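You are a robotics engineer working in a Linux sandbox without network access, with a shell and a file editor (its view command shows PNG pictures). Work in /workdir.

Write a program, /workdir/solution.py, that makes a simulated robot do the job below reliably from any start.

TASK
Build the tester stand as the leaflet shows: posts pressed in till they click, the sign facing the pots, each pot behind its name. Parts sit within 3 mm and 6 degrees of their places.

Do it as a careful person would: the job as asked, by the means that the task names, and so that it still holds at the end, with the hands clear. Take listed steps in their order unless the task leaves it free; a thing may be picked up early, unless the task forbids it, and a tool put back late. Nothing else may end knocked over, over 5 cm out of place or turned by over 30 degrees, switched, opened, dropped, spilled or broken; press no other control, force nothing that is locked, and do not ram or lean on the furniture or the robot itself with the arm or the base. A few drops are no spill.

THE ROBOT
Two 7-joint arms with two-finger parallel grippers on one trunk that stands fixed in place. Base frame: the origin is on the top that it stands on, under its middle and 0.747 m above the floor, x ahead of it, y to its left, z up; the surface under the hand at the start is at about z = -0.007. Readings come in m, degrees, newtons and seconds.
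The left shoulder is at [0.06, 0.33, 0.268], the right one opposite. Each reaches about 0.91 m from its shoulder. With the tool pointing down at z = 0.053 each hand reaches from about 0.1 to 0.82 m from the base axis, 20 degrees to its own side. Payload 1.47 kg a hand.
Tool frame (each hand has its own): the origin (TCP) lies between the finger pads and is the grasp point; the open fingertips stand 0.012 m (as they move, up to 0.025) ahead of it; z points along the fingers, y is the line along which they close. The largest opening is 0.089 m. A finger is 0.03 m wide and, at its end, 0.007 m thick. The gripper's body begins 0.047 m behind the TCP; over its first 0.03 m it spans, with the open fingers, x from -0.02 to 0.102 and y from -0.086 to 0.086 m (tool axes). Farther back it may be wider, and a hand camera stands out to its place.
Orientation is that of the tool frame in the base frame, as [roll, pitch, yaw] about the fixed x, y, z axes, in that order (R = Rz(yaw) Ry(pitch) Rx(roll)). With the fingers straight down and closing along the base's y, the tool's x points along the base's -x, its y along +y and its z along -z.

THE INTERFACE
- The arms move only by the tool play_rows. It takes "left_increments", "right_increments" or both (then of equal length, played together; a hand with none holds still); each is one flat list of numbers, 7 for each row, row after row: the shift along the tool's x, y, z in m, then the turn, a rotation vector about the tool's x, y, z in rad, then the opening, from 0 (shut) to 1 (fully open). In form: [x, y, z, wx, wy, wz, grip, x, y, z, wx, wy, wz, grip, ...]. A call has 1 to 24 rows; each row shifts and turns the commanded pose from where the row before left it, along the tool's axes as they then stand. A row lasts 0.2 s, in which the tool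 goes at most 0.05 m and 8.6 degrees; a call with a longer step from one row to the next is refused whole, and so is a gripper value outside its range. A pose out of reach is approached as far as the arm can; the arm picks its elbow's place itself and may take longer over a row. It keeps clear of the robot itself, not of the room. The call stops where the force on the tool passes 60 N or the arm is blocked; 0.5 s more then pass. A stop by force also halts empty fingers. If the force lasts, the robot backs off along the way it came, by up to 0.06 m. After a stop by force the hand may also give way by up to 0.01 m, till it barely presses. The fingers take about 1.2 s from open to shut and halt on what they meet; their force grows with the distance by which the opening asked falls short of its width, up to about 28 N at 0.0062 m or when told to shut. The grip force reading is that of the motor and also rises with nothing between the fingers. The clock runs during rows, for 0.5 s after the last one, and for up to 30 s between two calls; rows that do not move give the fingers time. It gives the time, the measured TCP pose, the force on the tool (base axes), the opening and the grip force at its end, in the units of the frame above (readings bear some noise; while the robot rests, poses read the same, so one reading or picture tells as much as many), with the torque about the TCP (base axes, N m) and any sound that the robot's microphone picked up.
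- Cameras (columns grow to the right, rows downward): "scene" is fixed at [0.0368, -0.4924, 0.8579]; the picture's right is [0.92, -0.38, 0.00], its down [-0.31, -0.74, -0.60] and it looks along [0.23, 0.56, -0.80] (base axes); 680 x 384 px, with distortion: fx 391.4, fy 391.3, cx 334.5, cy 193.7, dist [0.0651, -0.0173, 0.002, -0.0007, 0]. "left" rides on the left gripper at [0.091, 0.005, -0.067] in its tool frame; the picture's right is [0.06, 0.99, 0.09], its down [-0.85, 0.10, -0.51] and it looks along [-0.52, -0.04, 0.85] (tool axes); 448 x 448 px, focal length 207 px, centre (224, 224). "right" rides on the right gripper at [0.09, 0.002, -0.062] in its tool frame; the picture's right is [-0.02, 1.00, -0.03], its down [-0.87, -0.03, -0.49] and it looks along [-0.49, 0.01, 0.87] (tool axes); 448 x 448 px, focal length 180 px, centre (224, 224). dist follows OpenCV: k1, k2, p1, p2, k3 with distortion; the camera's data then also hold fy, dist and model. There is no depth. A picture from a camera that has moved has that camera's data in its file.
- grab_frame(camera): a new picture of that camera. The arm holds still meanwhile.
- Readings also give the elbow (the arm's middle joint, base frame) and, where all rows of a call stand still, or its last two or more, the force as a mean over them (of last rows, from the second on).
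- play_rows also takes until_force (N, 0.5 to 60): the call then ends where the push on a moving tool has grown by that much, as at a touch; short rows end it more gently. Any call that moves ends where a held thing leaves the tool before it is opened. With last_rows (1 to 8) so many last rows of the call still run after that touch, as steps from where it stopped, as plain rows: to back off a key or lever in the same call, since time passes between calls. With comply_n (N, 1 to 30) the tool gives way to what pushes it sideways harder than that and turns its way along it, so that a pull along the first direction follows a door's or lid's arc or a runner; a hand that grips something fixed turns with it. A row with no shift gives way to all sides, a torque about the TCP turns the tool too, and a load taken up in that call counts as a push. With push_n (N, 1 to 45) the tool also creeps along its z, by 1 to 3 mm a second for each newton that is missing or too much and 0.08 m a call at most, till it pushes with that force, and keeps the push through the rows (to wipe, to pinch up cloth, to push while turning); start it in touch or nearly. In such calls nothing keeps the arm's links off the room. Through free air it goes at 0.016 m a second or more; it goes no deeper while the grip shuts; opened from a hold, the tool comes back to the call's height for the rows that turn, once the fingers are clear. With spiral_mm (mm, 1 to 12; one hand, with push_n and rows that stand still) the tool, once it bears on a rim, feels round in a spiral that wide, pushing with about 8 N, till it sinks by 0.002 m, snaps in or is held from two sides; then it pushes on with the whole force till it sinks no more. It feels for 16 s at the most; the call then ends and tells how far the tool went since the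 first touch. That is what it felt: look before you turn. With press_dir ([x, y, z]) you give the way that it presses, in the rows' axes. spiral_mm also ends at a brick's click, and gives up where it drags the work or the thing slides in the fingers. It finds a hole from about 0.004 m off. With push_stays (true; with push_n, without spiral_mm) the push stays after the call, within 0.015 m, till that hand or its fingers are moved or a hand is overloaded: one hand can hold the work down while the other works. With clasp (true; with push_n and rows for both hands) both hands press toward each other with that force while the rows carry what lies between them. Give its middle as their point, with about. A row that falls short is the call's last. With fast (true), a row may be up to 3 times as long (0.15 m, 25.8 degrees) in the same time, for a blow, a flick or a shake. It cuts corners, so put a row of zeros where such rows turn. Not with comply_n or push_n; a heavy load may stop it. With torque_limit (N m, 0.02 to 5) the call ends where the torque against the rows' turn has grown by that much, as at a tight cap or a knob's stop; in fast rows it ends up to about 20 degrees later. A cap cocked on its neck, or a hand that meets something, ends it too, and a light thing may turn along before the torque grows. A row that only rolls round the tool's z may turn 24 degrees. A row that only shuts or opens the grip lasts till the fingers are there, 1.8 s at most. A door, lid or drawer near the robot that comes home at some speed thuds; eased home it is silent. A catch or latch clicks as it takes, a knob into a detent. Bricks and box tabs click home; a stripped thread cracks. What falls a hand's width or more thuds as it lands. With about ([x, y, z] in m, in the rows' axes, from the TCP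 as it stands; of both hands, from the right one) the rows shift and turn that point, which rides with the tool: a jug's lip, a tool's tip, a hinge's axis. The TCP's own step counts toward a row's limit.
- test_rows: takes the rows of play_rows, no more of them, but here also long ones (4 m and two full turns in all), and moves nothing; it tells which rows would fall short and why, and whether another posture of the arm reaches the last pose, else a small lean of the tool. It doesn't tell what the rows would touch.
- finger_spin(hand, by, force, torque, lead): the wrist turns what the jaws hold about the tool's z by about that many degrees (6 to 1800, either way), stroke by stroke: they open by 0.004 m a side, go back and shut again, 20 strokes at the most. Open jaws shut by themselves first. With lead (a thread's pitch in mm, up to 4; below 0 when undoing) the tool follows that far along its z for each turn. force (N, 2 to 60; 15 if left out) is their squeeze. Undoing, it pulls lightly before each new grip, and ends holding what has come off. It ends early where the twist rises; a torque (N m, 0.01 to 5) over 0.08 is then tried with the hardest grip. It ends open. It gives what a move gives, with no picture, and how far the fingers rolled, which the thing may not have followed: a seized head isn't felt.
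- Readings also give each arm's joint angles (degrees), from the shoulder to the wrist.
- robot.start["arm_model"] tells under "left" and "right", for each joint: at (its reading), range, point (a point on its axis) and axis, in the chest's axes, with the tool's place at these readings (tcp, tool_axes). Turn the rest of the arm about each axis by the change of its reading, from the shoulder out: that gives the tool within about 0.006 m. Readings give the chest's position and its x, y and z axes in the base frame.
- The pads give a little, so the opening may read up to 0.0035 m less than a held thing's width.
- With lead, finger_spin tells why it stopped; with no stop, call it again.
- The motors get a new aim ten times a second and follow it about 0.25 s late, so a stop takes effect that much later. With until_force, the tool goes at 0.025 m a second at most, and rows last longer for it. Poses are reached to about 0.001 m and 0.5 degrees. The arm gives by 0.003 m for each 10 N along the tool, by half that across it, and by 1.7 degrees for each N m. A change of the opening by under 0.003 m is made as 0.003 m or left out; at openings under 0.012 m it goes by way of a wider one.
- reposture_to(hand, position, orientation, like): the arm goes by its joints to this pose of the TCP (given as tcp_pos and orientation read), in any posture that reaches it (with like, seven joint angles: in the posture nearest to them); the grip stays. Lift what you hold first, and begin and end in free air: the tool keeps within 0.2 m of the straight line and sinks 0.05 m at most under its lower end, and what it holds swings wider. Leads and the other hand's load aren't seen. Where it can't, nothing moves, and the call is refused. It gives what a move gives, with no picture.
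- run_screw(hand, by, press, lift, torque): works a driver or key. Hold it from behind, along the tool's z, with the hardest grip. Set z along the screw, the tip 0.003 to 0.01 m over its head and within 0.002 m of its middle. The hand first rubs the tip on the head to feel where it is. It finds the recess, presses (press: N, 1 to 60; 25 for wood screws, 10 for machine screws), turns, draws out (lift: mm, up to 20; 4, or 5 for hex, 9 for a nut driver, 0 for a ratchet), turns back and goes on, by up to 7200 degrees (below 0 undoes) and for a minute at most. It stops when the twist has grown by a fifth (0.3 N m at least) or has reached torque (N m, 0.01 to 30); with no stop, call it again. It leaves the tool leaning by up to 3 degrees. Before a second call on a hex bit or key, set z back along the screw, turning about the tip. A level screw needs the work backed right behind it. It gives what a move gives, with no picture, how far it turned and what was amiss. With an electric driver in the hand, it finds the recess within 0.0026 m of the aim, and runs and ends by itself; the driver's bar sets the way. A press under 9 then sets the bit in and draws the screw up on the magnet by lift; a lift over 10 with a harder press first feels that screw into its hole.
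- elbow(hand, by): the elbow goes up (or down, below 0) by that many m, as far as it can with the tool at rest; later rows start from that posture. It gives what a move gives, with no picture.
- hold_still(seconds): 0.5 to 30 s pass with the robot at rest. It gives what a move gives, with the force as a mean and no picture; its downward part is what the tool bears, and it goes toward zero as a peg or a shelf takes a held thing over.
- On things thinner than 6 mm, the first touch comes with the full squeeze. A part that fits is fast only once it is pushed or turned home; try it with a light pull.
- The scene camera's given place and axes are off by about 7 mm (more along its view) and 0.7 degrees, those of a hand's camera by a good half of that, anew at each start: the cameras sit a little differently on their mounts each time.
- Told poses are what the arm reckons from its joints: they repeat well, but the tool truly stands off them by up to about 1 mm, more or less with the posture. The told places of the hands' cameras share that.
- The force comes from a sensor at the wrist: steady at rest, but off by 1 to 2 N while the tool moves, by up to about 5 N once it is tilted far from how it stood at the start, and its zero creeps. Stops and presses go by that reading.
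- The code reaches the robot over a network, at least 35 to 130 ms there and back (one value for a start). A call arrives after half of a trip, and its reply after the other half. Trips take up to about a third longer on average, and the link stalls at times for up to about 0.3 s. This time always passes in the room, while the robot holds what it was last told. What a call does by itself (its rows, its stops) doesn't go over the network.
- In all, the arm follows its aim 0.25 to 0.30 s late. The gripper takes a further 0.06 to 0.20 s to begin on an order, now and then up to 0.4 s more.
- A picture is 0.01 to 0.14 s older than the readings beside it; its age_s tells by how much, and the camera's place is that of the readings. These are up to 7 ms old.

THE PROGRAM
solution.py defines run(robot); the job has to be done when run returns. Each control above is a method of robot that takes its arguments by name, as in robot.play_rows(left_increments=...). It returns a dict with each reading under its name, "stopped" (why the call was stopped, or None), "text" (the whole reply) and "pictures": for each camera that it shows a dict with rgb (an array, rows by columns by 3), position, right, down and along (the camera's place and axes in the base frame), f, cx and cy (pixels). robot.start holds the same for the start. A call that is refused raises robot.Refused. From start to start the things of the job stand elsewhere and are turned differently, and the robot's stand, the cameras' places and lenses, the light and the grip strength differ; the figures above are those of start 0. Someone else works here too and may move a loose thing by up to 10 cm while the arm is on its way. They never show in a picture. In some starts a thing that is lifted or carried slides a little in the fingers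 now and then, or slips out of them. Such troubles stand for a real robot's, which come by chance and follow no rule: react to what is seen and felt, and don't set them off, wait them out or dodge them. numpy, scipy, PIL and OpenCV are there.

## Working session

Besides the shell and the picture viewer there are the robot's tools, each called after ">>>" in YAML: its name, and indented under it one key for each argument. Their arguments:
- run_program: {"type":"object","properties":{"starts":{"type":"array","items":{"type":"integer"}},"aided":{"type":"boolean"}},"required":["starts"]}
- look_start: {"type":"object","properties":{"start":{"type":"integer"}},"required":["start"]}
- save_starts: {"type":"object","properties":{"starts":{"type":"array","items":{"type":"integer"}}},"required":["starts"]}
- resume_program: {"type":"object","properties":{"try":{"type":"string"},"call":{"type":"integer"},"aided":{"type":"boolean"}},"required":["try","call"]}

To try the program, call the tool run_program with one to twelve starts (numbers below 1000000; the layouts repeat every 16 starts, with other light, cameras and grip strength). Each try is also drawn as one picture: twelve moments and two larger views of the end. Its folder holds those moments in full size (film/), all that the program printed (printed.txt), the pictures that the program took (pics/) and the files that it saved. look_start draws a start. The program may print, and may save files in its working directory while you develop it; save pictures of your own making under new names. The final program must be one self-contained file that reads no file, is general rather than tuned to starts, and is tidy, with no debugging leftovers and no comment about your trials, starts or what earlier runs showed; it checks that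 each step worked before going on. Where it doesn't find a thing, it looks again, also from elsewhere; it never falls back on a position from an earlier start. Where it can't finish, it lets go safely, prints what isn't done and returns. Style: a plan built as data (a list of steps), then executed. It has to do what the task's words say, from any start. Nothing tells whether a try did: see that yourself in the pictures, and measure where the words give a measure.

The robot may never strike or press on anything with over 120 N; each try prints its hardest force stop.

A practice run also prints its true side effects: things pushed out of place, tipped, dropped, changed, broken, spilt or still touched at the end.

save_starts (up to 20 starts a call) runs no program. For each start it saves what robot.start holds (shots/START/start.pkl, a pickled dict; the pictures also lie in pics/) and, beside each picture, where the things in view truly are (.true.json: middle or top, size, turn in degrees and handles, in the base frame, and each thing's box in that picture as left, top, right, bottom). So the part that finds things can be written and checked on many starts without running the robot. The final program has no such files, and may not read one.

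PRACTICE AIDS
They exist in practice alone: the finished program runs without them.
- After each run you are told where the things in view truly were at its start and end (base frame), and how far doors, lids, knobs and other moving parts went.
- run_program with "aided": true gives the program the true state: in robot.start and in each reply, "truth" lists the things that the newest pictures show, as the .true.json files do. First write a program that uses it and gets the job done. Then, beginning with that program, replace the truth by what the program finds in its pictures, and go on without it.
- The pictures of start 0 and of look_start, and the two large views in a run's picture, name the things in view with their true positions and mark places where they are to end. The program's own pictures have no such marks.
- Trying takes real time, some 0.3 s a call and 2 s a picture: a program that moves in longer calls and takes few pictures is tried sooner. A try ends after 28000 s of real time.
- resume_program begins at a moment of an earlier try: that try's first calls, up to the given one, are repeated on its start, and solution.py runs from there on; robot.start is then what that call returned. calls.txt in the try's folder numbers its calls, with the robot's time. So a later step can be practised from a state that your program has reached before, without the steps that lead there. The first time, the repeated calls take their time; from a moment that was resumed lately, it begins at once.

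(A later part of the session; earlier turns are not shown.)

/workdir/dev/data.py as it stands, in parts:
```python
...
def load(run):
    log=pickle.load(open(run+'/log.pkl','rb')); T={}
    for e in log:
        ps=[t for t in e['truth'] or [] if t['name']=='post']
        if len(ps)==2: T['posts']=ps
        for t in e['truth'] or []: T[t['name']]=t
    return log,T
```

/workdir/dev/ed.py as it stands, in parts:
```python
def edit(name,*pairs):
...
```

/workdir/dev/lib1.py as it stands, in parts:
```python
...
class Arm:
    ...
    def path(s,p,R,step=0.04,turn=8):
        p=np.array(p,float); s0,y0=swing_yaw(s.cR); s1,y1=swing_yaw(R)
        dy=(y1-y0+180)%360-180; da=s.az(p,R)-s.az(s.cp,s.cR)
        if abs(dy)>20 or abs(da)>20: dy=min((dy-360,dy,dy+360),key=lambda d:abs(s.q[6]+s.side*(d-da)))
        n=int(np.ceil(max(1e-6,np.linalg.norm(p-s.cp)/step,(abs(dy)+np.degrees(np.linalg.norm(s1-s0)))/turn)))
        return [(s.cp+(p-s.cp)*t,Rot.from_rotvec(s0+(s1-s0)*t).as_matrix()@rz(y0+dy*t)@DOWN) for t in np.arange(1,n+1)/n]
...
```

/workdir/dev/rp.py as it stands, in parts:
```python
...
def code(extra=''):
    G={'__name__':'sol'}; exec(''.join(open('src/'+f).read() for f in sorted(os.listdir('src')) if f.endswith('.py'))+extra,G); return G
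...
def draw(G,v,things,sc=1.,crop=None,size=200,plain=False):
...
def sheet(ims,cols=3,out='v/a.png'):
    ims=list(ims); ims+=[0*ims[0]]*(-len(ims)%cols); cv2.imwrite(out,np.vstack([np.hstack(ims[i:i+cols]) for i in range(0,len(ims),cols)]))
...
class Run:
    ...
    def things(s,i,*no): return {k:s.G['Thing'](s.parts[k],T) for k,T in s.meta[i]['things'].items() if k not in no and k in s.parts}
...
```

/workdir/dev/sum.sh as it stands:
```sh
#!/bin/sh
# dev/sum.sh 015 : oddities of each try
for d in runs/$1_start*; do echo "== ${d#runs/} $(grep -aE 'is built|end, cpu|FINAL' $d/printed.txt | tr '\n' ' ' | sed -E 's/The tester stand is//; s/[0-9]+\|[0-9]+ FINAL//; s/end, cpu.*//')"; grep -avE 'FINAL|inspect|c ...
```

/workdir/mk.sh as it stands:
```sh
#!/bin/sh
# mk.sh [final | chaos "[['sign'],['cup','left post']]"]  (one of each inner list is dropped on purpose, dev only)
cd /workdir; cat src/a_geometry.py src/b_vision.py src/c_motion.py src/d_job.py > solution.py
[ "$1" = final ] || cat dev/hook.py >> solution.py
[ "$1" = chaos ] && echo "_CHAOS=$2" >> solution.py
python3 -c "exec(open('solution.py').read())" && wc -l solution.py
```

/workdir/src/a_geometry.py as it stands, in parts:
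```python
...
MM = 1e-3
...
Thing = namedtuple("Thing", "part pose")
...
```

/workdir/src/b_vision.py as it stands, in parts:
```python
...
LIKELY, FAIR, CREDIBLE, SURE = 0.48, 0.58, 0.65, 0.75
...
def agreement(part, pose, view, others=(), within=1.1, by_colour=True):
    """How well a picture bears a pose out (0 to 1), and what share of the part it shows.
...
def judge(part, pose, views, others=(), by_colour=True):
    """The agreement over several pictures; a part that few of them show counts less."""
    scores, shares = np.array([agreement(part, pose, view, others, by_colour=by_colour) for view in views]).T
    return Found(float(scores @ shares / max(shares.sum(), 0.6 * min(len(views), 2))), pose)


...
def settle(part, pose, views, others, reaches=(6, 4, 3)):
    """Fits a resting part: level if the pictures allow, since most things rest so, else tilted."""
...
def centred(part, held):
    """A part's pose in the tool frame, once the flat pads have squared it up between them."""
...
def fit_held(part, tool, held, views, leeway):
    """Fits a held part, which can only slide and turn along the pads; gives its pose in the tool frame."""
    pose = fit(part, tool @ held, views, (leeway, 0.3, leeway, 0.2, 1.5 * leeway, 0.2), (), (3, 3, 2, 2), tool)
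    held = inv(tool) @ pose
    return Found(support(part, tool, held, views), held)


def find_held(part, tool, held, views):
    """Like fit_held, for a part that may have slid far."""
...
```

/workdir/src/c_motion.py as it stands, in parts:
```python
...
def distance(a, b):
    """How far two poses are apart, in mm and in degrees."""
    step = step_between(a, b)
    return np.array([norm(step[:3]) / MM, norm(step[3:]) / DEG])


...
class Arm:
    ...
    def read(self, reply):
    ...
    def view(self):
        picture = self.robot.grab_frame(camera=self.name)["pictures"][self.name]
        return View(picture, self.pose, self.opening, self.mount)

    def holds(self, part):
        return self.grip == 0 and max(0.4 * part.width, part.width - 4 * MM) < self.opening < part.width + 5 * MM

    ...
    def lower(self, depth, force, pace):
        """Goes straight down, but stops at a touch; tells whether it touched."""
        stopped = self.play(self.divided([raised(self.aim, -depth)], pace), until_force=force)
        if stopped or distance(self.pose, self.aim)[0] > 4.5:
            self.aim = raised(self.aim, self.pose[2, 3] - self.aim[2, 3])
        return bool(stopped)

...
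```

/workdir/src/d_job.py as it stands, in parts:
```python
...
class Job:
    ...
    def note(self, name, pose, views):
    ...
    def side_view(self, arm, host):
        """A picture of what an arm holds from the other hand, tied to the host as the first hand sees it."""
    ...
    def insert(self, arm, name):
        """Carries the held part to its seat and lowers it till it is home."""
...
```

```bash
cd /workdir && export OPENBLAS_NUM_THREADS=1 && cat > dev/e1.py <<'E'
import sys; sys.path.insert(0,'dev'); from ed import edit
edit('d',('        slid = (distance(found.pose, self.held_look) > 1.5).any()','            arm.load = Thing(part, centred(part, held))\n            self.held_look'),
'''        gain = found.score - fit_held(part, arm.pose, self.held_look, [view], 0.5).score
        slid = gain > 0.15 and (distance(found.pose, self.held_look) > 1.5).any()
        if slid or thorough:
            views = self.side_view(arm, self.seats[name].host)
            if slid and (views or thorough or gain > 0.33):
                held = found.pose @ inv(self.held_look) @ held
            if views:
                held = find_held(part, arm.pose, held, [view, *views]).pose
''')
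E
python3 dev/e1.py; ./mk.sh
cat > dev/x3.py <<'E'
import sys; sys.path.insert(0,'dev'); from rp import *
G=code(); globals().update({k:v for k,v in G.items() if not k.startswith('__')})
ims=[]
for run,last,names in eval(sys.argv[1]):
    r=Run(G,run)
    vs=[r.view(i) for i in range(last-2,last+1)]; th=r.things(last)
    for n in names:
        o=[t for k,t in th.items() if k!=n]; f=settle(*th[n],vs,o,(4,3))
        print(last,n,'%.2f'%f.score,distance(f.pose,th[n].pose),[np.round(agreement(*th[n],v,o,2.1),2).tolist() for v in vs],[np.round(agreement(*th[n],v,o,2.1,by_colour=False),2).tolist() for v in vs],judge(th[n].part,f.pose,vs,o,False).score)
    ims+=[draw(G,v,th) for v in vs]
sheet(ims)
E
python3 dev/x3.py "[('021_83',95,['sign']),('021_83',33,['right post'])]"
```

```text
1993 solution.py
95 sign 0.42 [0.7 1.3] [[0.97, 0.6], [0.16, 0.56], [0.15, 0.89]] [[0.97, 0.6], [0.16, 0.56], [0.29, 0.89]] 0.4611366095429959
33 right post 0.07 [7.6 0.8] [[0.04, 1.0], [0.04, 1.0], [0.02, 1.0]] [[0.31, 1.0], [0.31, 1.0], [0.12, 1.0]] 0.2773316353559494
```

View /workdir/v/a.png

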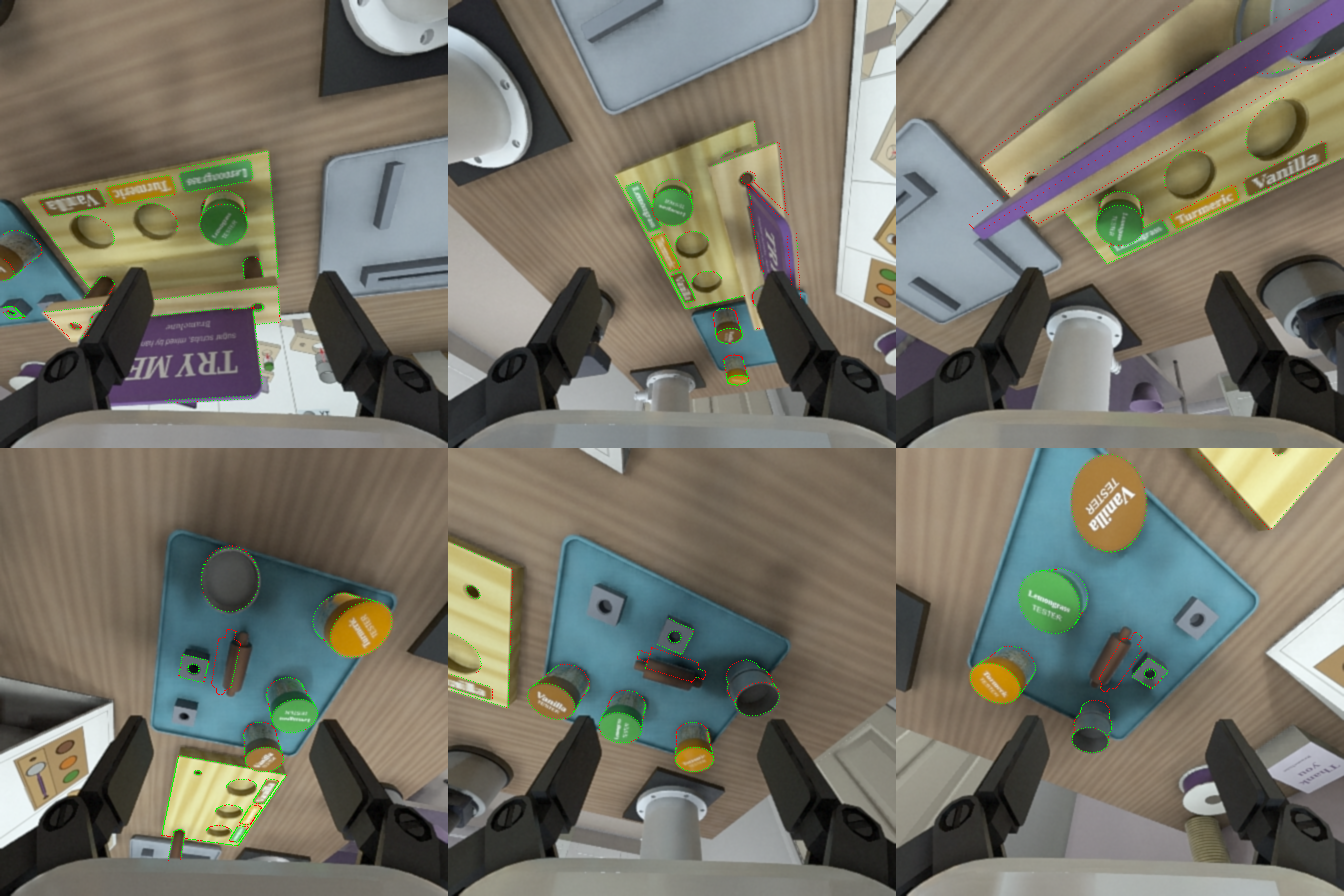

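```bash
cd /workdir && export OPENBLAS_NUM_THREADS=1 && cat > dev/e1.py <<'E'
import sys; sys.path.insert(0,'dev'); from ed import edit
edit('d',('            if found.score < LIKELY and judge(part, found.pose','    def note('),
'''            if found.score < LIKELY:
                looks = [agreement(part, pose, view, others, 2.1) for view in views]
                if closely or not any(score > SURE and share > 0.4 for score, share in looks):
                    self.lost.add(name)
            elif closely or distance(found.pose, pose)[0] > 3:
                self.note(name, found.pose, views)

''')
E
python3 dev/e1.py; ./mk.sh chaos "[['shelf','left post','right post']]"
```

```text
1996 solution.py
```

>>> run_program:
  starts: [75,90,91,94,84,85,86,87]
  aided: true

```text
start 75: the program ran to its end; ended at 662 s after 492 calls; force stops 0; side effects: none; picture: runs/022_start75/film.png
truly, at the start (base frame, m): top shelf middle [0.211, 0.341, 0.021], turned 110.0 degrees; sign middle [0.31, 0.289, 0.044], turned 95.0 degrees; spatula cup middle [0.196, -0.229, 0.026], turned -2.0 degrees; turmeric tester middle [0.196, -0.308, 0.023], turned -57.0 degrees; vanilla tester middle [0.333, -0.367, 0.023], turned -168.0 degrees; post middle [0.317, -0.23, 0.044], turned -87.0 degrees; post middle [0.32, -0.296, 0.044], turned 133.0 degrees; tester stand leaflet middle [0.498, -0.01, 0.142], turned -92.0 degrees; ribbon reel middle [0.522, -0.408, 0.012], turned -106.0 degrees; twine spool middle [0.639, -0.505, 0.043], turned -65.0 degrees; card pack middle [0.604, -0.313, 0.015], turned -96.0 degrees; tester stand base middle [0.224, -0.025, 0.007], turned -89.0 degrees; tester pot tray middle [0.26, -0.298, 0.008], turned -87.0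 degrees
truly, at the end (base frame, m): top shelf middle [0.27, -0.024, 0.073], turned -89.0 degrees; sign middle [0.269, 0.006, 0.106], turned -89.0 degrees; spatula cup middle [0.271, -0.076, 0.079], turned -93.0 degrees; lemongrass tester middle [0.197, 0.05, 0.024], turned -172.0 degrees; turmeric tester middle [0.199, -0.026, 0.024], turned 78.0 degrees; vanilla tester middle [0.199, -0.1, 0.024], turned 27.0 degrees; post middle [0.272, -0.12, 0.041], turned -62.0 degrees; post middle [0.268, 0.072, 0.041], turned 158.0 degrees
                                                                                                                                                                                                                                                                                                                                                                                                                                                                                                                                                                                                                                                                                                                                                                                                                                                                                                                                                                                                                                                                                                                                                                                                                                                                                                                                                                                                                                                                                                                                                                                                                                                                                                                                                                                                                                                                                                                                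                                                                                                                                                                                                                                                                                                                                                                                                                                                                                                                                                                                                                                                                  .

start 90: the program ran to its end; ended at 838 s after 563 calls; force stops 0; side effects: none; picture: runs/022_start90/film.png
truly, at the start (base frame, m): top shelf middle [0.157, 0.533, 0.014], turned -34.0 degrees; sign middle [0.29, 0.491, 0.039], turned 95.0 degrees; spatula cup middle [0.238, -0.008, 0.02], turned -18.0 degrees; lemongrass tester middle [0.253, -0.156, 0.017], turned 105.0 degrees; turmeric tester middle [0.233, -0.088, 0.017], turned -58.0 degrees; vanilla tester middle [0.368, -0.112, 0.017], turned -105.0 degrees; post middle [0.349, -0.018, 0.008], turned 105.0 degrees; post middle [0.352, -0.058, 0.039], turned -80.0 degrees; tester stand leaflet middle [0.514, 0.25, 0.131], turned -85.0 degrees; tester pot tray middle [0.29, -0.069, 0.002], turned -80.0 degrees; tester stand base middle [0.234, 0.198, 0.0], turned -85.0 degrees; tester board tray middle [0.227, 0.485, 0.001], turned -85.0 degrees; card pack middle [0.629, -0.049, 0.007], turned -77.0 degrees; mailer bundle middle [0.56, 0.629, 0.013], turned -83.0 degrees; ribbon reel middle [0.593, -0.18, 0.004], turned -31.0 degrees
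truly, at the end (base frame, m): top shelf middle [0.283, 0.202, 0.069], turned -85.0 degrees; sign middle [0.28, 0.234, 0.104], turned -84.0 degrees; lemongrass tester middle [0.199, 0.275, 0.018], turned 69.0 degrees; vanilla tester middle [0.214, 0.116, 0.018], turned 57.0 degrees; post middle [0.273, 0.302, 0.036], turned -38.0 degrees; tester board tray middle [0.227, 0.485, 0.001], turned -85.0 degrees
                                                                                                                                                                                                                                                                                                                                                                                                                                                                                                                                                                                                                                                                                                                                                                                                                                                                                                                                                                                                                                                                                                                                                                                                                                                                                                                                                                                                                                                                                                                                                                                                                                                                                                                                                                                                                                                                                                                                                                                                                                                                  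                                                                                                                                                                                                                                                                                                                                                                                                                                                                                                                                .

start 91: the program ran to its end; ended at 689 s after 481 calls; force stops 0; side effects: none; picture: runs/022_start91/film.png
truly, at the start (base frame, m): top shelf middle [0.211, 0.341, 0.021], turned 110.0 degrees; sign middle [0.31, 0.289, 0.044], turned 95.0 degrees; spatula cup middle [0.197, -0.229, 0.026], turned -2.0 degrees; lemongrass tester middle [0.223, -0.381, 0.023], turned 2.0 degrees; turmeric tester middle [0.196, -0.308, 0.023], turned -57.0 degrees; vanilla tester middle [0.333, -0.367, 0.023], turned -168.0 degrees; post middle [0.317, -0.23, 0.044], turned -87.0 degrees; post middle [0.32, -0.296, 0.044], turned 133.0 degrees; ribbon reel middle [0.522, -0.408, 0.012], turned -106.0 degrees; twine spool middle [0.639, -0.505, 0.043], turned -65.0 degrees; tester stand leaflet middle [0.498, -0.01, 0.142], turned -92.0 degrees; card pack middle [0.604, -0.313, 0.015], turned -96.0 degrees; tester stand base middle [0.224, -0.025, 0.007], turned -89.0 degrees; tester pot tray middle [0.26, -0.298, 0.008], turned -87.0 degrees
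truly, at the end (base frame, m): top shelf middle [0.269, -0.026, 0.073], turned -89.0 degrees; sign middle [0.268, 0.004, 0.106], turned -89.0 degrees; spatula cup middle [0.269, -0.078, 0.079], turned -97.0 degrees; lemongrass tester middle [0.196, 0.048, 0.024], turned -173.0 degrees; turmeric tester middle [0.197, -0.026, 0.024], turned 75.0 degrees; vanilla tester middle [0.199, -0.102, 0.024], turned -6.0 degrees; post middle [0.267, 0.07, 0.041], turned -45.0 degrees; post middle [0.271, -0.121, 0.041], turned 135.0 degrees
                                                                                                                                                                                                                                                                                                                                                                                                                                                                                                                                                                                                                                                                                                                                                                                                                                                                                                                                                                                                                                                                                                                                                                                                                                                                                                                                                                                                                                                                                                                                                                                                                                                                                                                                                                                                                                                                                                                                     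                                                                                                                                                                                                                                                                                                                                                                                                                                                                                                                                                                                                                                                             .

start 94: the program ran to its end; ended at 781 s after 568 calls; force stops 0; side effects: none; picture: runs/022_start94/film.png
truly, at the start (base frame, m): top shelf middle [0.217, 0.299, 0.015], turned -86.0 degrees; sign middle [0.322, 0.306, 0.037], turned 94.0 degrees; spatula cup middle [0.381, -0.325, 0.019], turned -123.0 degrees; lemongrass tester middle [0.25, -0.332, 0.017], turned -161.0 degrees; turmeric tester middle [0.252, -0.26, 0.017], turned 133.0 degrees; vanilla tester middle [0.26, -0.204, 0.017], turned -50.0 degrees; post middle [0.362, -0.189, 0.037], turned -84.0 degrees; post middle [0.369, -0.251, 0.037], turned -84.0 degrees; tester stand leaflet middle [0.517, 0.019, 0.116], turned -90.0 degrees; tester pot tray middle [0.312, -0.257, 0.003], turned -84.0 degrees; tester stand base middle [0.266, 0.014, 0.001], turned -86.0 degrees; card pack middle [0.626, -0.238, 0.01], turned -54.0 degrees; ribbon reel middle [0.61, -0.376, 0.007], turned -101.0 degrees
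truly, at the end (base frame, m): top shelf middle [0.31, 0.016, 0.064], turned -85.0 degrees; sign middle [0.308, 0.045, 0.095], turned -85.0 degrees; spatula cup middle [0.314, -0.034, 0.07], turned 151.0 degrees; lemongrass tester middle [0.236, 0.083, 0.018], turned 5.0 degrees; turmeric tester middle [0.242, 0.011, 0.018], turned -85.0 degrees; vanilla tester middle [0.247, -0.061, 0.018], turned 72.0 degrees; post middle [0.317, -0.074, 0.034], turned -79.0 degrees; post middle [0.302, 0.107, 0.034], turned -59.0 degrees
                                                                                                                                                                                                                                                                                                                                                                                                                                                                                                                                                                                                                                                                                                                                                                                                                                                                                                                                                                                                                                                                                                                                                                                                                                                                                                                                                                                                                                                                                                                                                                                                                                                                                                                                                                                                                                                                                                                                          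                                                                                                                                                                                                                                                                                                                                                                                                                                                                                                                                                                                                                                                        .

start 84: the program ran to its end; ended at 694 s after 517 calls; force stops 0; side effects: none; picture: runs/022_start84/film.png
truly, at the start (base frame, m): top shelf middle [0.184, 0.501, 0.013], turned -163.0 degrees; sign middle [0.336, 0.459, 0.041], turned 90.0 degrees; spatula cup middle [0.31, -0.2, 0.021], turned 38.0 degrees; lemongrass tester middle [0.226, -0.128, 0.018], turned -162.0 degrees; turmeric tester middle [0.223, -0.069, 0.018], turned -102.0 degrees; vanilla tester middle [0.208, -0.22, 0.018], turned 159.0 degrees; post middle [0.33, -0.066, 0.041], turned -93.0 degrees; post middle [0.326, -0.135, 0.041], turned -93.0 degrees; tester stand leaflet middle [0.523, 0.158, 0.12], turned -89.0 degrees; mailer bundle middle [0.589, 0.541, 0.012], turned -109.0 degrees; tester board tray middle [0.272, 0.46, 0.002], turned -90.0 degrees; tester pot tray middle [0.262, -0.132, 0.003], turned -93.0 degrees; card pack middle [0.588, -0.146, 0.009], turned -63.0 degrees; ribbon reel middle [0.56, -0.277, 0.006], turned -120.0 degrees; tester stand base middle [0.242, 0.142, 0.001], turned -91.0 degrees; filler base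 middle [0.574, 0.563, 0.739], turned -91.0 degrees
truly, at the end (base frame, m): top shelf middle [0.292, 0.141, 0.071], turned -91.0 degrees; sign middle [0.293, 0.173, 0.106], turned -91.0 degrees; spatula cup middle [0.291, 0.085, 0.078], turned -167.0 degrees; lemongrass tester middle [0.216, 0.223, 0.019], turned -43.0 degrees; turmeric tester middle [0.214, 0.142, 0.019], turned -17.0 degrees; vanilla tester middle [0.213, 0.063, 0.019], turned -52.0 degrees; post middle [0.29, 0.04, 0.038], turned -78.0 degrees; post middle [0.293, 0.243, 0.038], turned -55.0 degrees; tester board tray middle [0.272, 0.46, 0.002], turned -90.0 degrees
                                                                                                                                                                                                                                                                                                                                                                                                                                                                                                                                                                                                                                                                                                                                                                                                                                                                                                                                                                                                                                                                                                                                                                                                                                                                                                                                                                                                                                                                                                                                                                                                                                                                                                                                                                                                                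                                                                                                                                                                                                                                                                                                                                                                                                                                                                                                                                                                                                                                                                                                                                                                                  .

start 85: the program ran to its end; ended at 647 s after 475 calls; force stops 0; side effects: tester post1 was dropped, not set down; picture: runs/022_start85/film.png
truly, at the start (base frame, m): top shelf middle [0.199, 0.371, 0.018], turned -93.0 degrees; sign middle [0.305, 0.366, 0.04], turned 87.0 degrees; spatula cup middle [0.158, -0.23, 0.023], turned 149.0 degrees; lemongrass tester middle [0.17, -0.109, 0.02], turned 128.0 degrees; turmeric tester middle [0.183, -0.178, 0.02], turned -149.0 degrees; vanilla tester middle [0.275, -0.237, 0.02], turned -175.0 degrees; post middle [0.281, -0.129, 0.036], turned -157.0 degrees; post middle [0.274, -0.167, 0.04], turned -21.0 degrees; tester stand leaflet middle [0.49, 0.09, 0.124], turned -86.0 degrees; card pack middle [0.547, -0.204, 0.012], turned -130.0 degrees; tester stand base middle [0.213, 0.083, 0.005], turned -93.0 degrees; ribbon reel middle [0.512, -0.343, 0.01], turned -92.0 degrees; tester pot tray middle [0.216, -0.165, 0.006], turned -92.0 degrees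; tester board tray middle [0.247, 0.369, 0.005], turned -93.0 degrees; twine spool middle [0.554, -0.447, 0.042], turned -112.0 degrees; mailer bundle middle [0.598, 0.465, 0.017], turned -91.0 degrees
truly, at the end (base frame, m): top shelf middle [0.258, 0.081, 0.067], turned -93.0 degrees; sign middle [0.259, 0.11, 0.099], turned -93.0 degrees; spatula cup middle [0.256, 0.031, 0.074], turned 32.0 degrees; lemongrass tester middle [0.191, 0.157, 0.021], turned -146.0 degrees; turmeric tester middle [0.188, 0.086, 0.021], turned -23.0 degrees; vanilla tester middle [0.184, 0.013, 0.021], turned 1.0 degrees; post middle [0.253, -0.01, 0.038], turned -139.0 degrees; post middle [0.262, 0.172, 0.038], turned -41.0 degrees
                                                                                                                                                                                                                                                                                                                                                                                                                                                                                                                                                                                                                                                                                                                                                                                                                                                                                                                                                                                                                                                                                                                                                                                                                                                                                                                                                                                                                                                                                                                                                                                                                                                                                                                               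                                                                                                                                                                                                                                                                                                                                                                                                                                                                                                                                                                                                                                                                                                                                                                                                                                                                   .

start 86: the program ran to its end; ended at 703 s after 502 calls; force stops 0; side effects: tester post1 was dropped, not set down; picture: runs/022_start86/film.png
truly, at the start (base frame, m): top shelf middle [0.226, 0.347, 0.015], turned -91.0 degrees; sign middle [0.329, 0.344, 0.037], turned 89.0 degrees; spatula cup middle [0.228, -0.279, 0.019], turned 27.0 degrees; lemongrass tester middle [0.234, -0.159, 0.017], turned -157.0 degrees; turmeric tester middle [0.335, -0.279, 0.017], turned -73.0 degrees; vanilla tester middle [0.244, -0.219, 0.017], turned -23.0 degrees; post middle [0.328, -0.156, 0.037], turned -180.0 degrees; post middle [0.327, -0.217, 0.037], turned -90.0 degrees; tester stand leaflet middle [0.509, 0.046, 0.118], turned -97.0 degrees; ribbon reel middle [0.533, -0.345, 0.008], turned -129.0 degrees; card pack middle [0.6, -0.248, 0.009], turned -121.0 degrees; tester pot tray middle [0.271, -0.217, 0.003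], turned -90.0 degrees; tester stand base middle [0.247, 0.059, 0.002], turned -91.0 degrees; twine spool middle [0.65, -0.441, 0.037], turned -63.0 degrees; tester board tray middle [0.273, 0.346, 0.003], turned -91.0 degrees; mailer bundle middle [0.6, 0.423, 0.016], turned -90.0 degrees
truly, at the end (base frame, m): top shelf middle [0.29, 0.058, 0.063], turned -91.0 degrees; sign middle [0.291, 0.086, 0.094], turned -91.0 degrees; spatula cup middle [0.289, 0.01, 0.069], turned -70.0 degrees; lemongrass tester middle [0.224, 0.13, 0.018], turned -82.0 degrees; turmeric tester middle [0.222, 0.06, 0.018], turned 91.0 degrees; vanilla tester middle [0.221, -0.011, 0.018], turned 122.0 degrees; post middle [0.292, 0.147, 0.034], turned -151.0 degrees; post middle [0.288, -0.031, 0.034], turned -85.0 degrees
                                                                                                                                                                                                                                                                                                                                                                                                                                                                                                                                                                                                                                                                                                                                                                                                                                                                                                                                                                                                                                                                                                                                                                                                                                                                                                                                                                                                                                                                                                                                                                                                                                      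                                                                                                                                                                                                                                                                                                                                                                                                                                                                                                                                                                                                                                                                                                                                                                                                                                                                                                                                                            .

start 87: the program ran to its end; ended at 705 s after 494 calls; force stops 0; side effects: none; picture: runs/022_start87/film.png
truly, at the start (base frame, m): top shelf middle [0.241, 0.44, 0.014], turned -150.0 degrees; sign middle [0.39, 0.368, 0.035], turned 84.0 degrees; spatula cup middle [0.268, -0.113, 0.019], turned 22.0 degrees; lemongrass tester middle [0.257, -0.171, 0.017], turned -97.0 degrees; turmeric tester middle [0.252, -0.255, 0.017], turned -150.0 degrees; vanilla tester middle [0.333, -0.238, 0.017], turned -121.0 degrees; post middle [0.334, -0.107, 0.032], turned -120.0 degrees; post middle [0.381, -0.169, 0.01], turned -177.0 degrees; tester pot tray middle [0.296, -0.18, 0.003], turned -94.0 degrees; tester stand leaflet middle [0.552, 0.045, 0.124], turned -91.0 degrees; card pack middle [0.619, -0.249, 0.01], turned -109.0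 degrees; ribbon reel middle [0.56, -0.343, 0.008], turned -123.0 degrees; tester stand base middle [0.273, 0.086, 0.002], turned -94.0 degrees; twine spool middle [0.582, -0.445, 0.039], turned -68.0 degrees; tester board tray middle [0.319, 0.38, 0.002], turned -96.0 degrees; mailer bundle middle [0.632, 0.439, 0.015], turned -78.0 degrees
truly, at the end (base frame, m): top shelf middle [0.316, 0.082, 0.064], turned -94.0 degrees; sign middle [0.319, 0.11, 0.095], turned -94.0 degrees; spatula cup middle [0.313, 0.032, 0.07], turned 175.0 degrees; lemongrass tester middle [0.252, 0.159, 0.018], turned 39.0 degrees; turmeric tester middle [0.247, 0.087, 0.018], turned 9.0 degrees; vanilla tester middle [0.242, 0.016, 0.018], turned 40.0 degrees; post middle [0.323, 0.173, 0.034], turned -92.0 degrees; post middle [0.309, -0.009, 0.034], turned -123.0 degrees
                                                                                                                                                                                                                                                                                                                                                                                                                                                                                                                                                                                                                                                                                                                                                                                                                                                                                                                                                                                                                                                                                                                                                                                                                                                                                                                                                                                                                                                                                                                                                                                    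                                                                                                                                                                                                                                                                                                                                                                                                                                                                                                                                                                                                                                                                                                                                                                                                                                                                                                                                                                                                              .
```

```bash
cd /workdir && dev/sum.sh 022 16
```

```text
== 022_start75  built.  worst 1.1 [] 2 492|662 
143|198 CHAOS drop right post [271.7 -120.0 110.7] yaw -138 tilt 0
the right post slipped out; looking again
== 022_start84  built.  worst 1.6 ['shelf [0.4 0.9 0.6] yaw -91.0 tilt 180'] 2 517|694 
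204|275 CHAOS drop shelf [272.8 218.9 148.4] yaw -109 tilt 13
the shelf slipped out; looking again
the vanilla pot seems to have moved; looking again
464|621   LOST vanilla pot v113
== 022_start85  built.  worst 1.8 [] 2 475|647 
92|132 CHAOS drop left post [262.0 171.5 162.2] yaw -113 tilt 1
93|134   heard thud
the left post slipped out; looking again
== 022_start86  built.  worst 0.8 [] 2 502|703 
145|204 CHAOS drop right post [288.6 -30.6 113.9] yaw -131 tilt 0
the right post slipped out; looking again
211|293   hold v50+0 slid [0.0 0.0 -0.0] 0.0 ERR [-1.4 0.9 -2.5] ttilt 0 mytilt 0.2
the turmeric pot seems to have moved; looking again
406|573   LOST turmeric pot v97
== 022_start87  built.  worst 1.4 [] 2 494|705 
162|240 CHAOS drop right post [320.1 -33.2 100.4] yaw 167 tilt 50
the right post slipped out; looking again
349|512   hold v81+0 slid [-0.0 -0.0 0.0] 0.0 ERR [0.2 1.0 -2.1] ttilt 1 mytilt 0.1
== 022_start90  built.  worst 1.6 [] 2 562|838 
99|144   hold v27+0 slid [0.0 0.0 0.0] 0.0 ERR [-0.4 0.1 -2.1] ttilt 0 mytilt 0.2
153|222  choose right [378.6 -13.5 28.1] yaw 10 tilt 0 cost 2.0 open 39 STOPOVER [277.9 201.7 20.3] yaw 0.0 tilt 90.0
164|248 CHAOS drop right post [352.6 30.0 87.1] yaw -27 tilt 0
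the right post slipped out
202|315   hold v50+0 slid [-0.0 -0.0 0.0] 0.0 ERR [2.2 3.1 -1.6] ttilt 177 mytilt 0.1
209|322   hold v52+0 slid [-0.0 -0.0 0.0] 0.0 ERR [2.7 3.4 -1.6] ttilt 177 mytilt 0.3
458|690 REFUSED reposture_to 
534|796   hold v122+0 slid [-0.0 -0.0 0.0] 0.0 ERR [-0.3 -0.2 -2.0] ttilt 0 mytilt 0.1
== 022_start91  built.  worst 1.3 [] 2 481|688 
89|144 CHAOS drop left post [301.1 -128.4 99.2] yaw -132 tilt 0
== 022_start94  built.  worst 1.1 [] 2 568|781 
97|134   hold v27+0 slid [0.0 0.0 0.0] 0.0 ERR [-0.3 0.4 2.2] ttilt 0 mytilt 0.1
216|308 CHAOS drop shelf [299.0 122.6 138.9] yaw 94 tilt 24
the shelf slipped out; looking again
the sign seems to have moved; looking again
the sign slipped out; looking again
```

```bash
cd /workdir && export OPENBLAS_NUM_THREADS=1 && grep -a "inspect shelf" runs/022_start84/printed.txt | cut -c1-160; cat > dev/y2.py <<'E'
import sys,re; sys.path.insert(0,'dev'); from rp import *
G=code(); r=Run(G,'022_84'); vs=[int(x) for x in re.findall(r'inspect shelf v(\d+)',open(r.dir+'/printed.txt').read())]
sheet([draw(G,r.view(i),[]) for l in vs[:2] for i in range(l-2,l+1)])
E
python3 dev/y2.py
```

```text
189|255 inspect shelf v44 [184.1 500.7 12.8] yaw -163.0 tilt 5.8 q0.92 ERR [0.1 -0.3 -0.2] tyaw -163.0 ttilt 6
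222|300 inspect shelf v53 [209.1 264.4 16.3] yaw -106.5 tilt 0.0 q0.89 ERR [-0.9 0.4 -0.7] tyaw -106.0 ttilt 180
251|337 inspect shelf v61 OFF [0.1 0.2 -0.1] yaw -0.4 tilt 0.0 q0.89 ERR [-0.6 -0.0 -0.9] tyaw -91.0 ttilt 180
```

View /workdir/v/a.png

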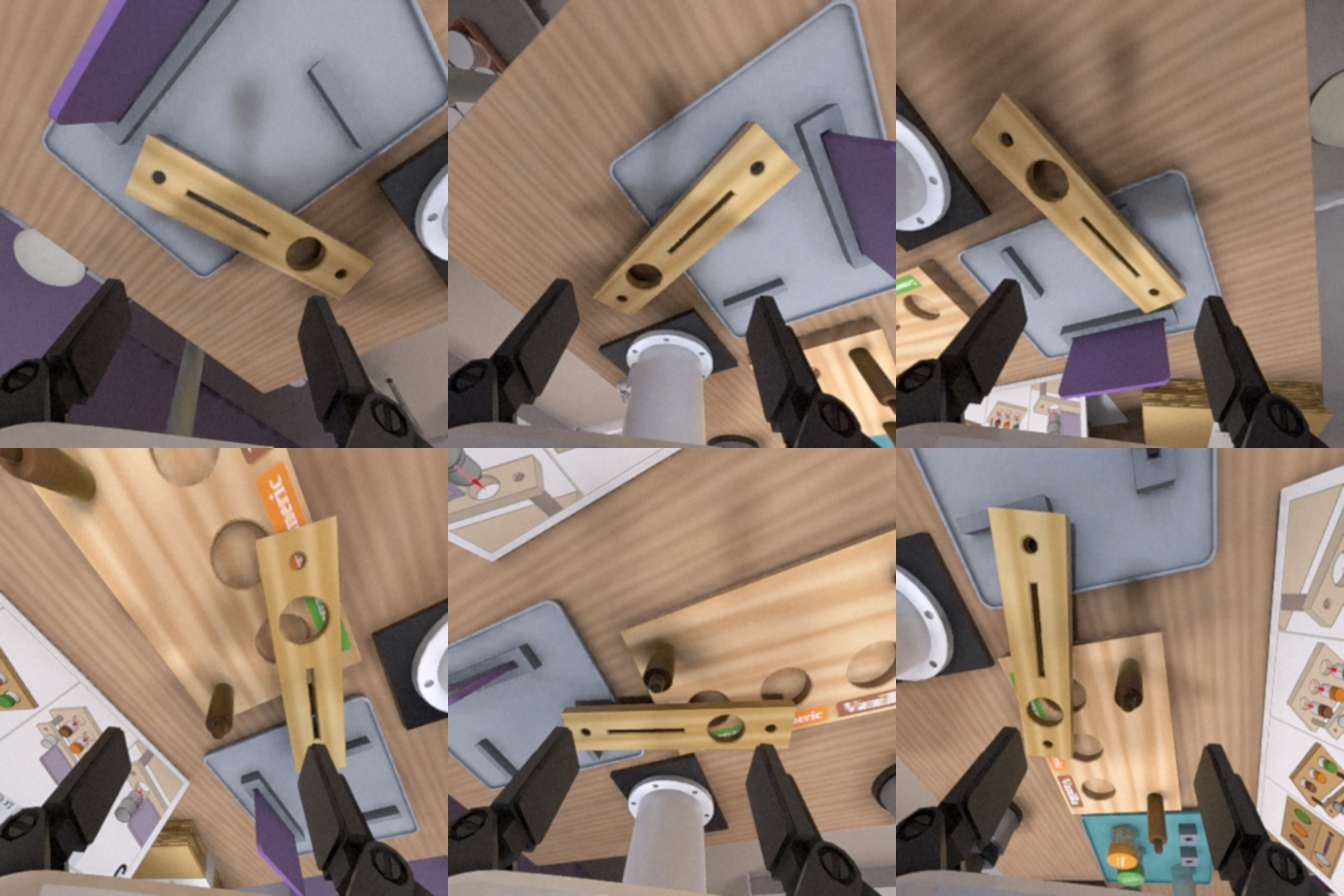

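```bash
cd /workdir && export OPENBLAS_NUM_THREADS=1 && cat > dev/e1.py <<'E'
import sys; sys.path.insert(0,'dev'); from ed import edit
edit('c','''    def check_load(self, name):''','''    def is_laden(self):
        """Whether the load is still between the fingers, even if not as it was gripped."""
        if self.load and not self.holds(self.load.part):
            self.read(self.robot.hold_still(seconds=1.5))
        return bool(self.load) and self.grip == 0 and self.opening > 1.5 * MM

    def check_load(self, name):''')
edit('d','''            if not arm.holds(arm.load.part):
                return
            try:''','''            if not arm.is_laden():
                return
            try:''',
'''        arm.lower(arm.pose[2, 3] - self.table, 4, 3)
''','''        if arm.is_laden():
            arm.lower(arm.pose[2, 3] - self.table, 4, 3)
''',
'            if arm.load and arm.holds(arm.load.part):\n','            if arm.is_laden():\n')
E
python3 dev/e1.py; ./mk.sh; for r in 015 016 019 020 021; do grep -a -A3 "slipped out\|left the tool.*looking" runs/${r}_start*/printed.txt | grep -a "inspect" | sed -E 's/runs.//; s/.printed.txt//; s/ERR.*ttilt/tt/' | cut -c1-130; done; echo; cat runs/0{15,16,19,20,21,22}_start*/printed.txt | grep -a "seems to have moved" | sort | uniq -c; ls -d runs/0{15,16,19,20,21}_start* | wc -l
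```

```text
2002 solution.py
015_start10-307|437 inspect shelf v74 [148.5 539.9 13.7] yaw -41.1 tilt 6.3 q0.95 tt 7
015_start12-265|369 inspect sign v65 [390.4 282.2 32.8] yaw 86.2 tilt 0.0 q0.79 tt 0
015_start5-211|327 inspect shelf v53 [200.4 371.5 16.9] yaw -92.5 tilt 0.0 q0.98 tt 0
015_start9-403|563 inspect turmeric pot v106 OFF [-1.5 -0.1 -0.8] yaw 86.2 tilt 0.0 q0.75 tt 0
015_start9-410|572 inspect vanilla pot v109 [247.3 -179.0 17.9] yaw -0.0 tilt 0.0 q0.88 tt 0
016_start26-261|391 inspect shelf v63 [154.5 533.8 14.8] yaw -34.6 tilt 6.5 q0.99 tt 7
016_start33-225|331 inspect shelf v57 [144.2 488.2 11.9] yaw -159.3 tilt 11.2 q0.97 tt 11
016_start39-235|320 inspect shelf v54 [294.5 212.8 14.4] yaw -107.0 tilt 5.9 q0.95 tt 6
016_start5-108|173 inspect left post v31 [284.2 144.7 23.4] yaw 73.9 tilt 90.0 q0.71 tt 90
019_start42-106|150 inspect left post v31 [353.1 -58.9 39.0] yaw 0.0 tilt 0.0 q0.72 tt 0
019_start49-259|378 inspect sign v66 [306.3 432.3 36.0] yaw 96.4 tilt 1.1 q0.85 tt 0
019_start49-496|714 inspect vanilla pot v129 OFF [1.3 -0.4 0.0] yaw 83.3 tilt 0.0 q0.86 tt 0
019_start49-502|722 inspect base v132 [260.9 137.2 -1.2] yaw -83.3 tilt 0.0 q0.94 tt 0
019_start52-386|552 inspect lemongrass pot v102 OFF [-5.5 -3.3 -0.3] yaw -166.3 tilt 36.2 q0.49 tt 66
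020_start66-211|293 inspect shelf v53 [157.6 505.2 14.9] yaw 12.6 tilt 2.7 q0.97 tt 3
020_start66-502|705 inspect vanilla pot v126 [280.2 -114.8 25.7] yaw -53.6 tilt 90.0 q0.69 tt 89
021_start72-250|340 inspect shelf v60 [223.9 441.2 13.0] yaw 155.6 tilt 0.0 q0.77 tt 2
021_start72-480|657 inspect turmeric pot v115 OFF [-1.0 0.6 -0.5] yaw -0.0 tilt 0.0 q0.89 tt 0
021_start72-490|669 inspect vanilla pot v118 [332.6 -227.4 20.8] yaw -0.0 tilt 0.0 q0.90 tt 0
021_start73-410|547 inspect turmeric pot v98 [262.9 -98.9 16.8] yaw -0.0 tilt 0.0 q0.97 tt 0
021_start73-444|597 inspect turmeric pot v107 OFF [0.4 1.2 -0.1] yaw -0.0 tilt 0.0 q0.81 tt 0
021_start73-451|606 inspect vanilla pot v110 [247.4 -179.3 17.1] yaw -0.0 tilt 0.0 q0.94 tt 0
021_start75-259|349 inspect shelf v59 [210.8 341.6 20.2] yaw 109.6 tilt 5.6 q0.92 tt 6
021_start80-106|150 inspect left post v31 [269.9 75.6 19.6] yaw -48.5 tilt 90.0 q0.79 tt 90

      2 the cup seems to have moved; looking again
      6 the lemongrass pot seems to have moved; looking again
      1 the sign seems to have moved; looking again
      3 the turmeric pot seems to have moved; looking again
      5 the vanilla pot seems to have moved; looking again
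58
```

```bash
cd /workdir && ./mk.sh chaos "[['sign']]"
```

```text
2003 solution.py
```

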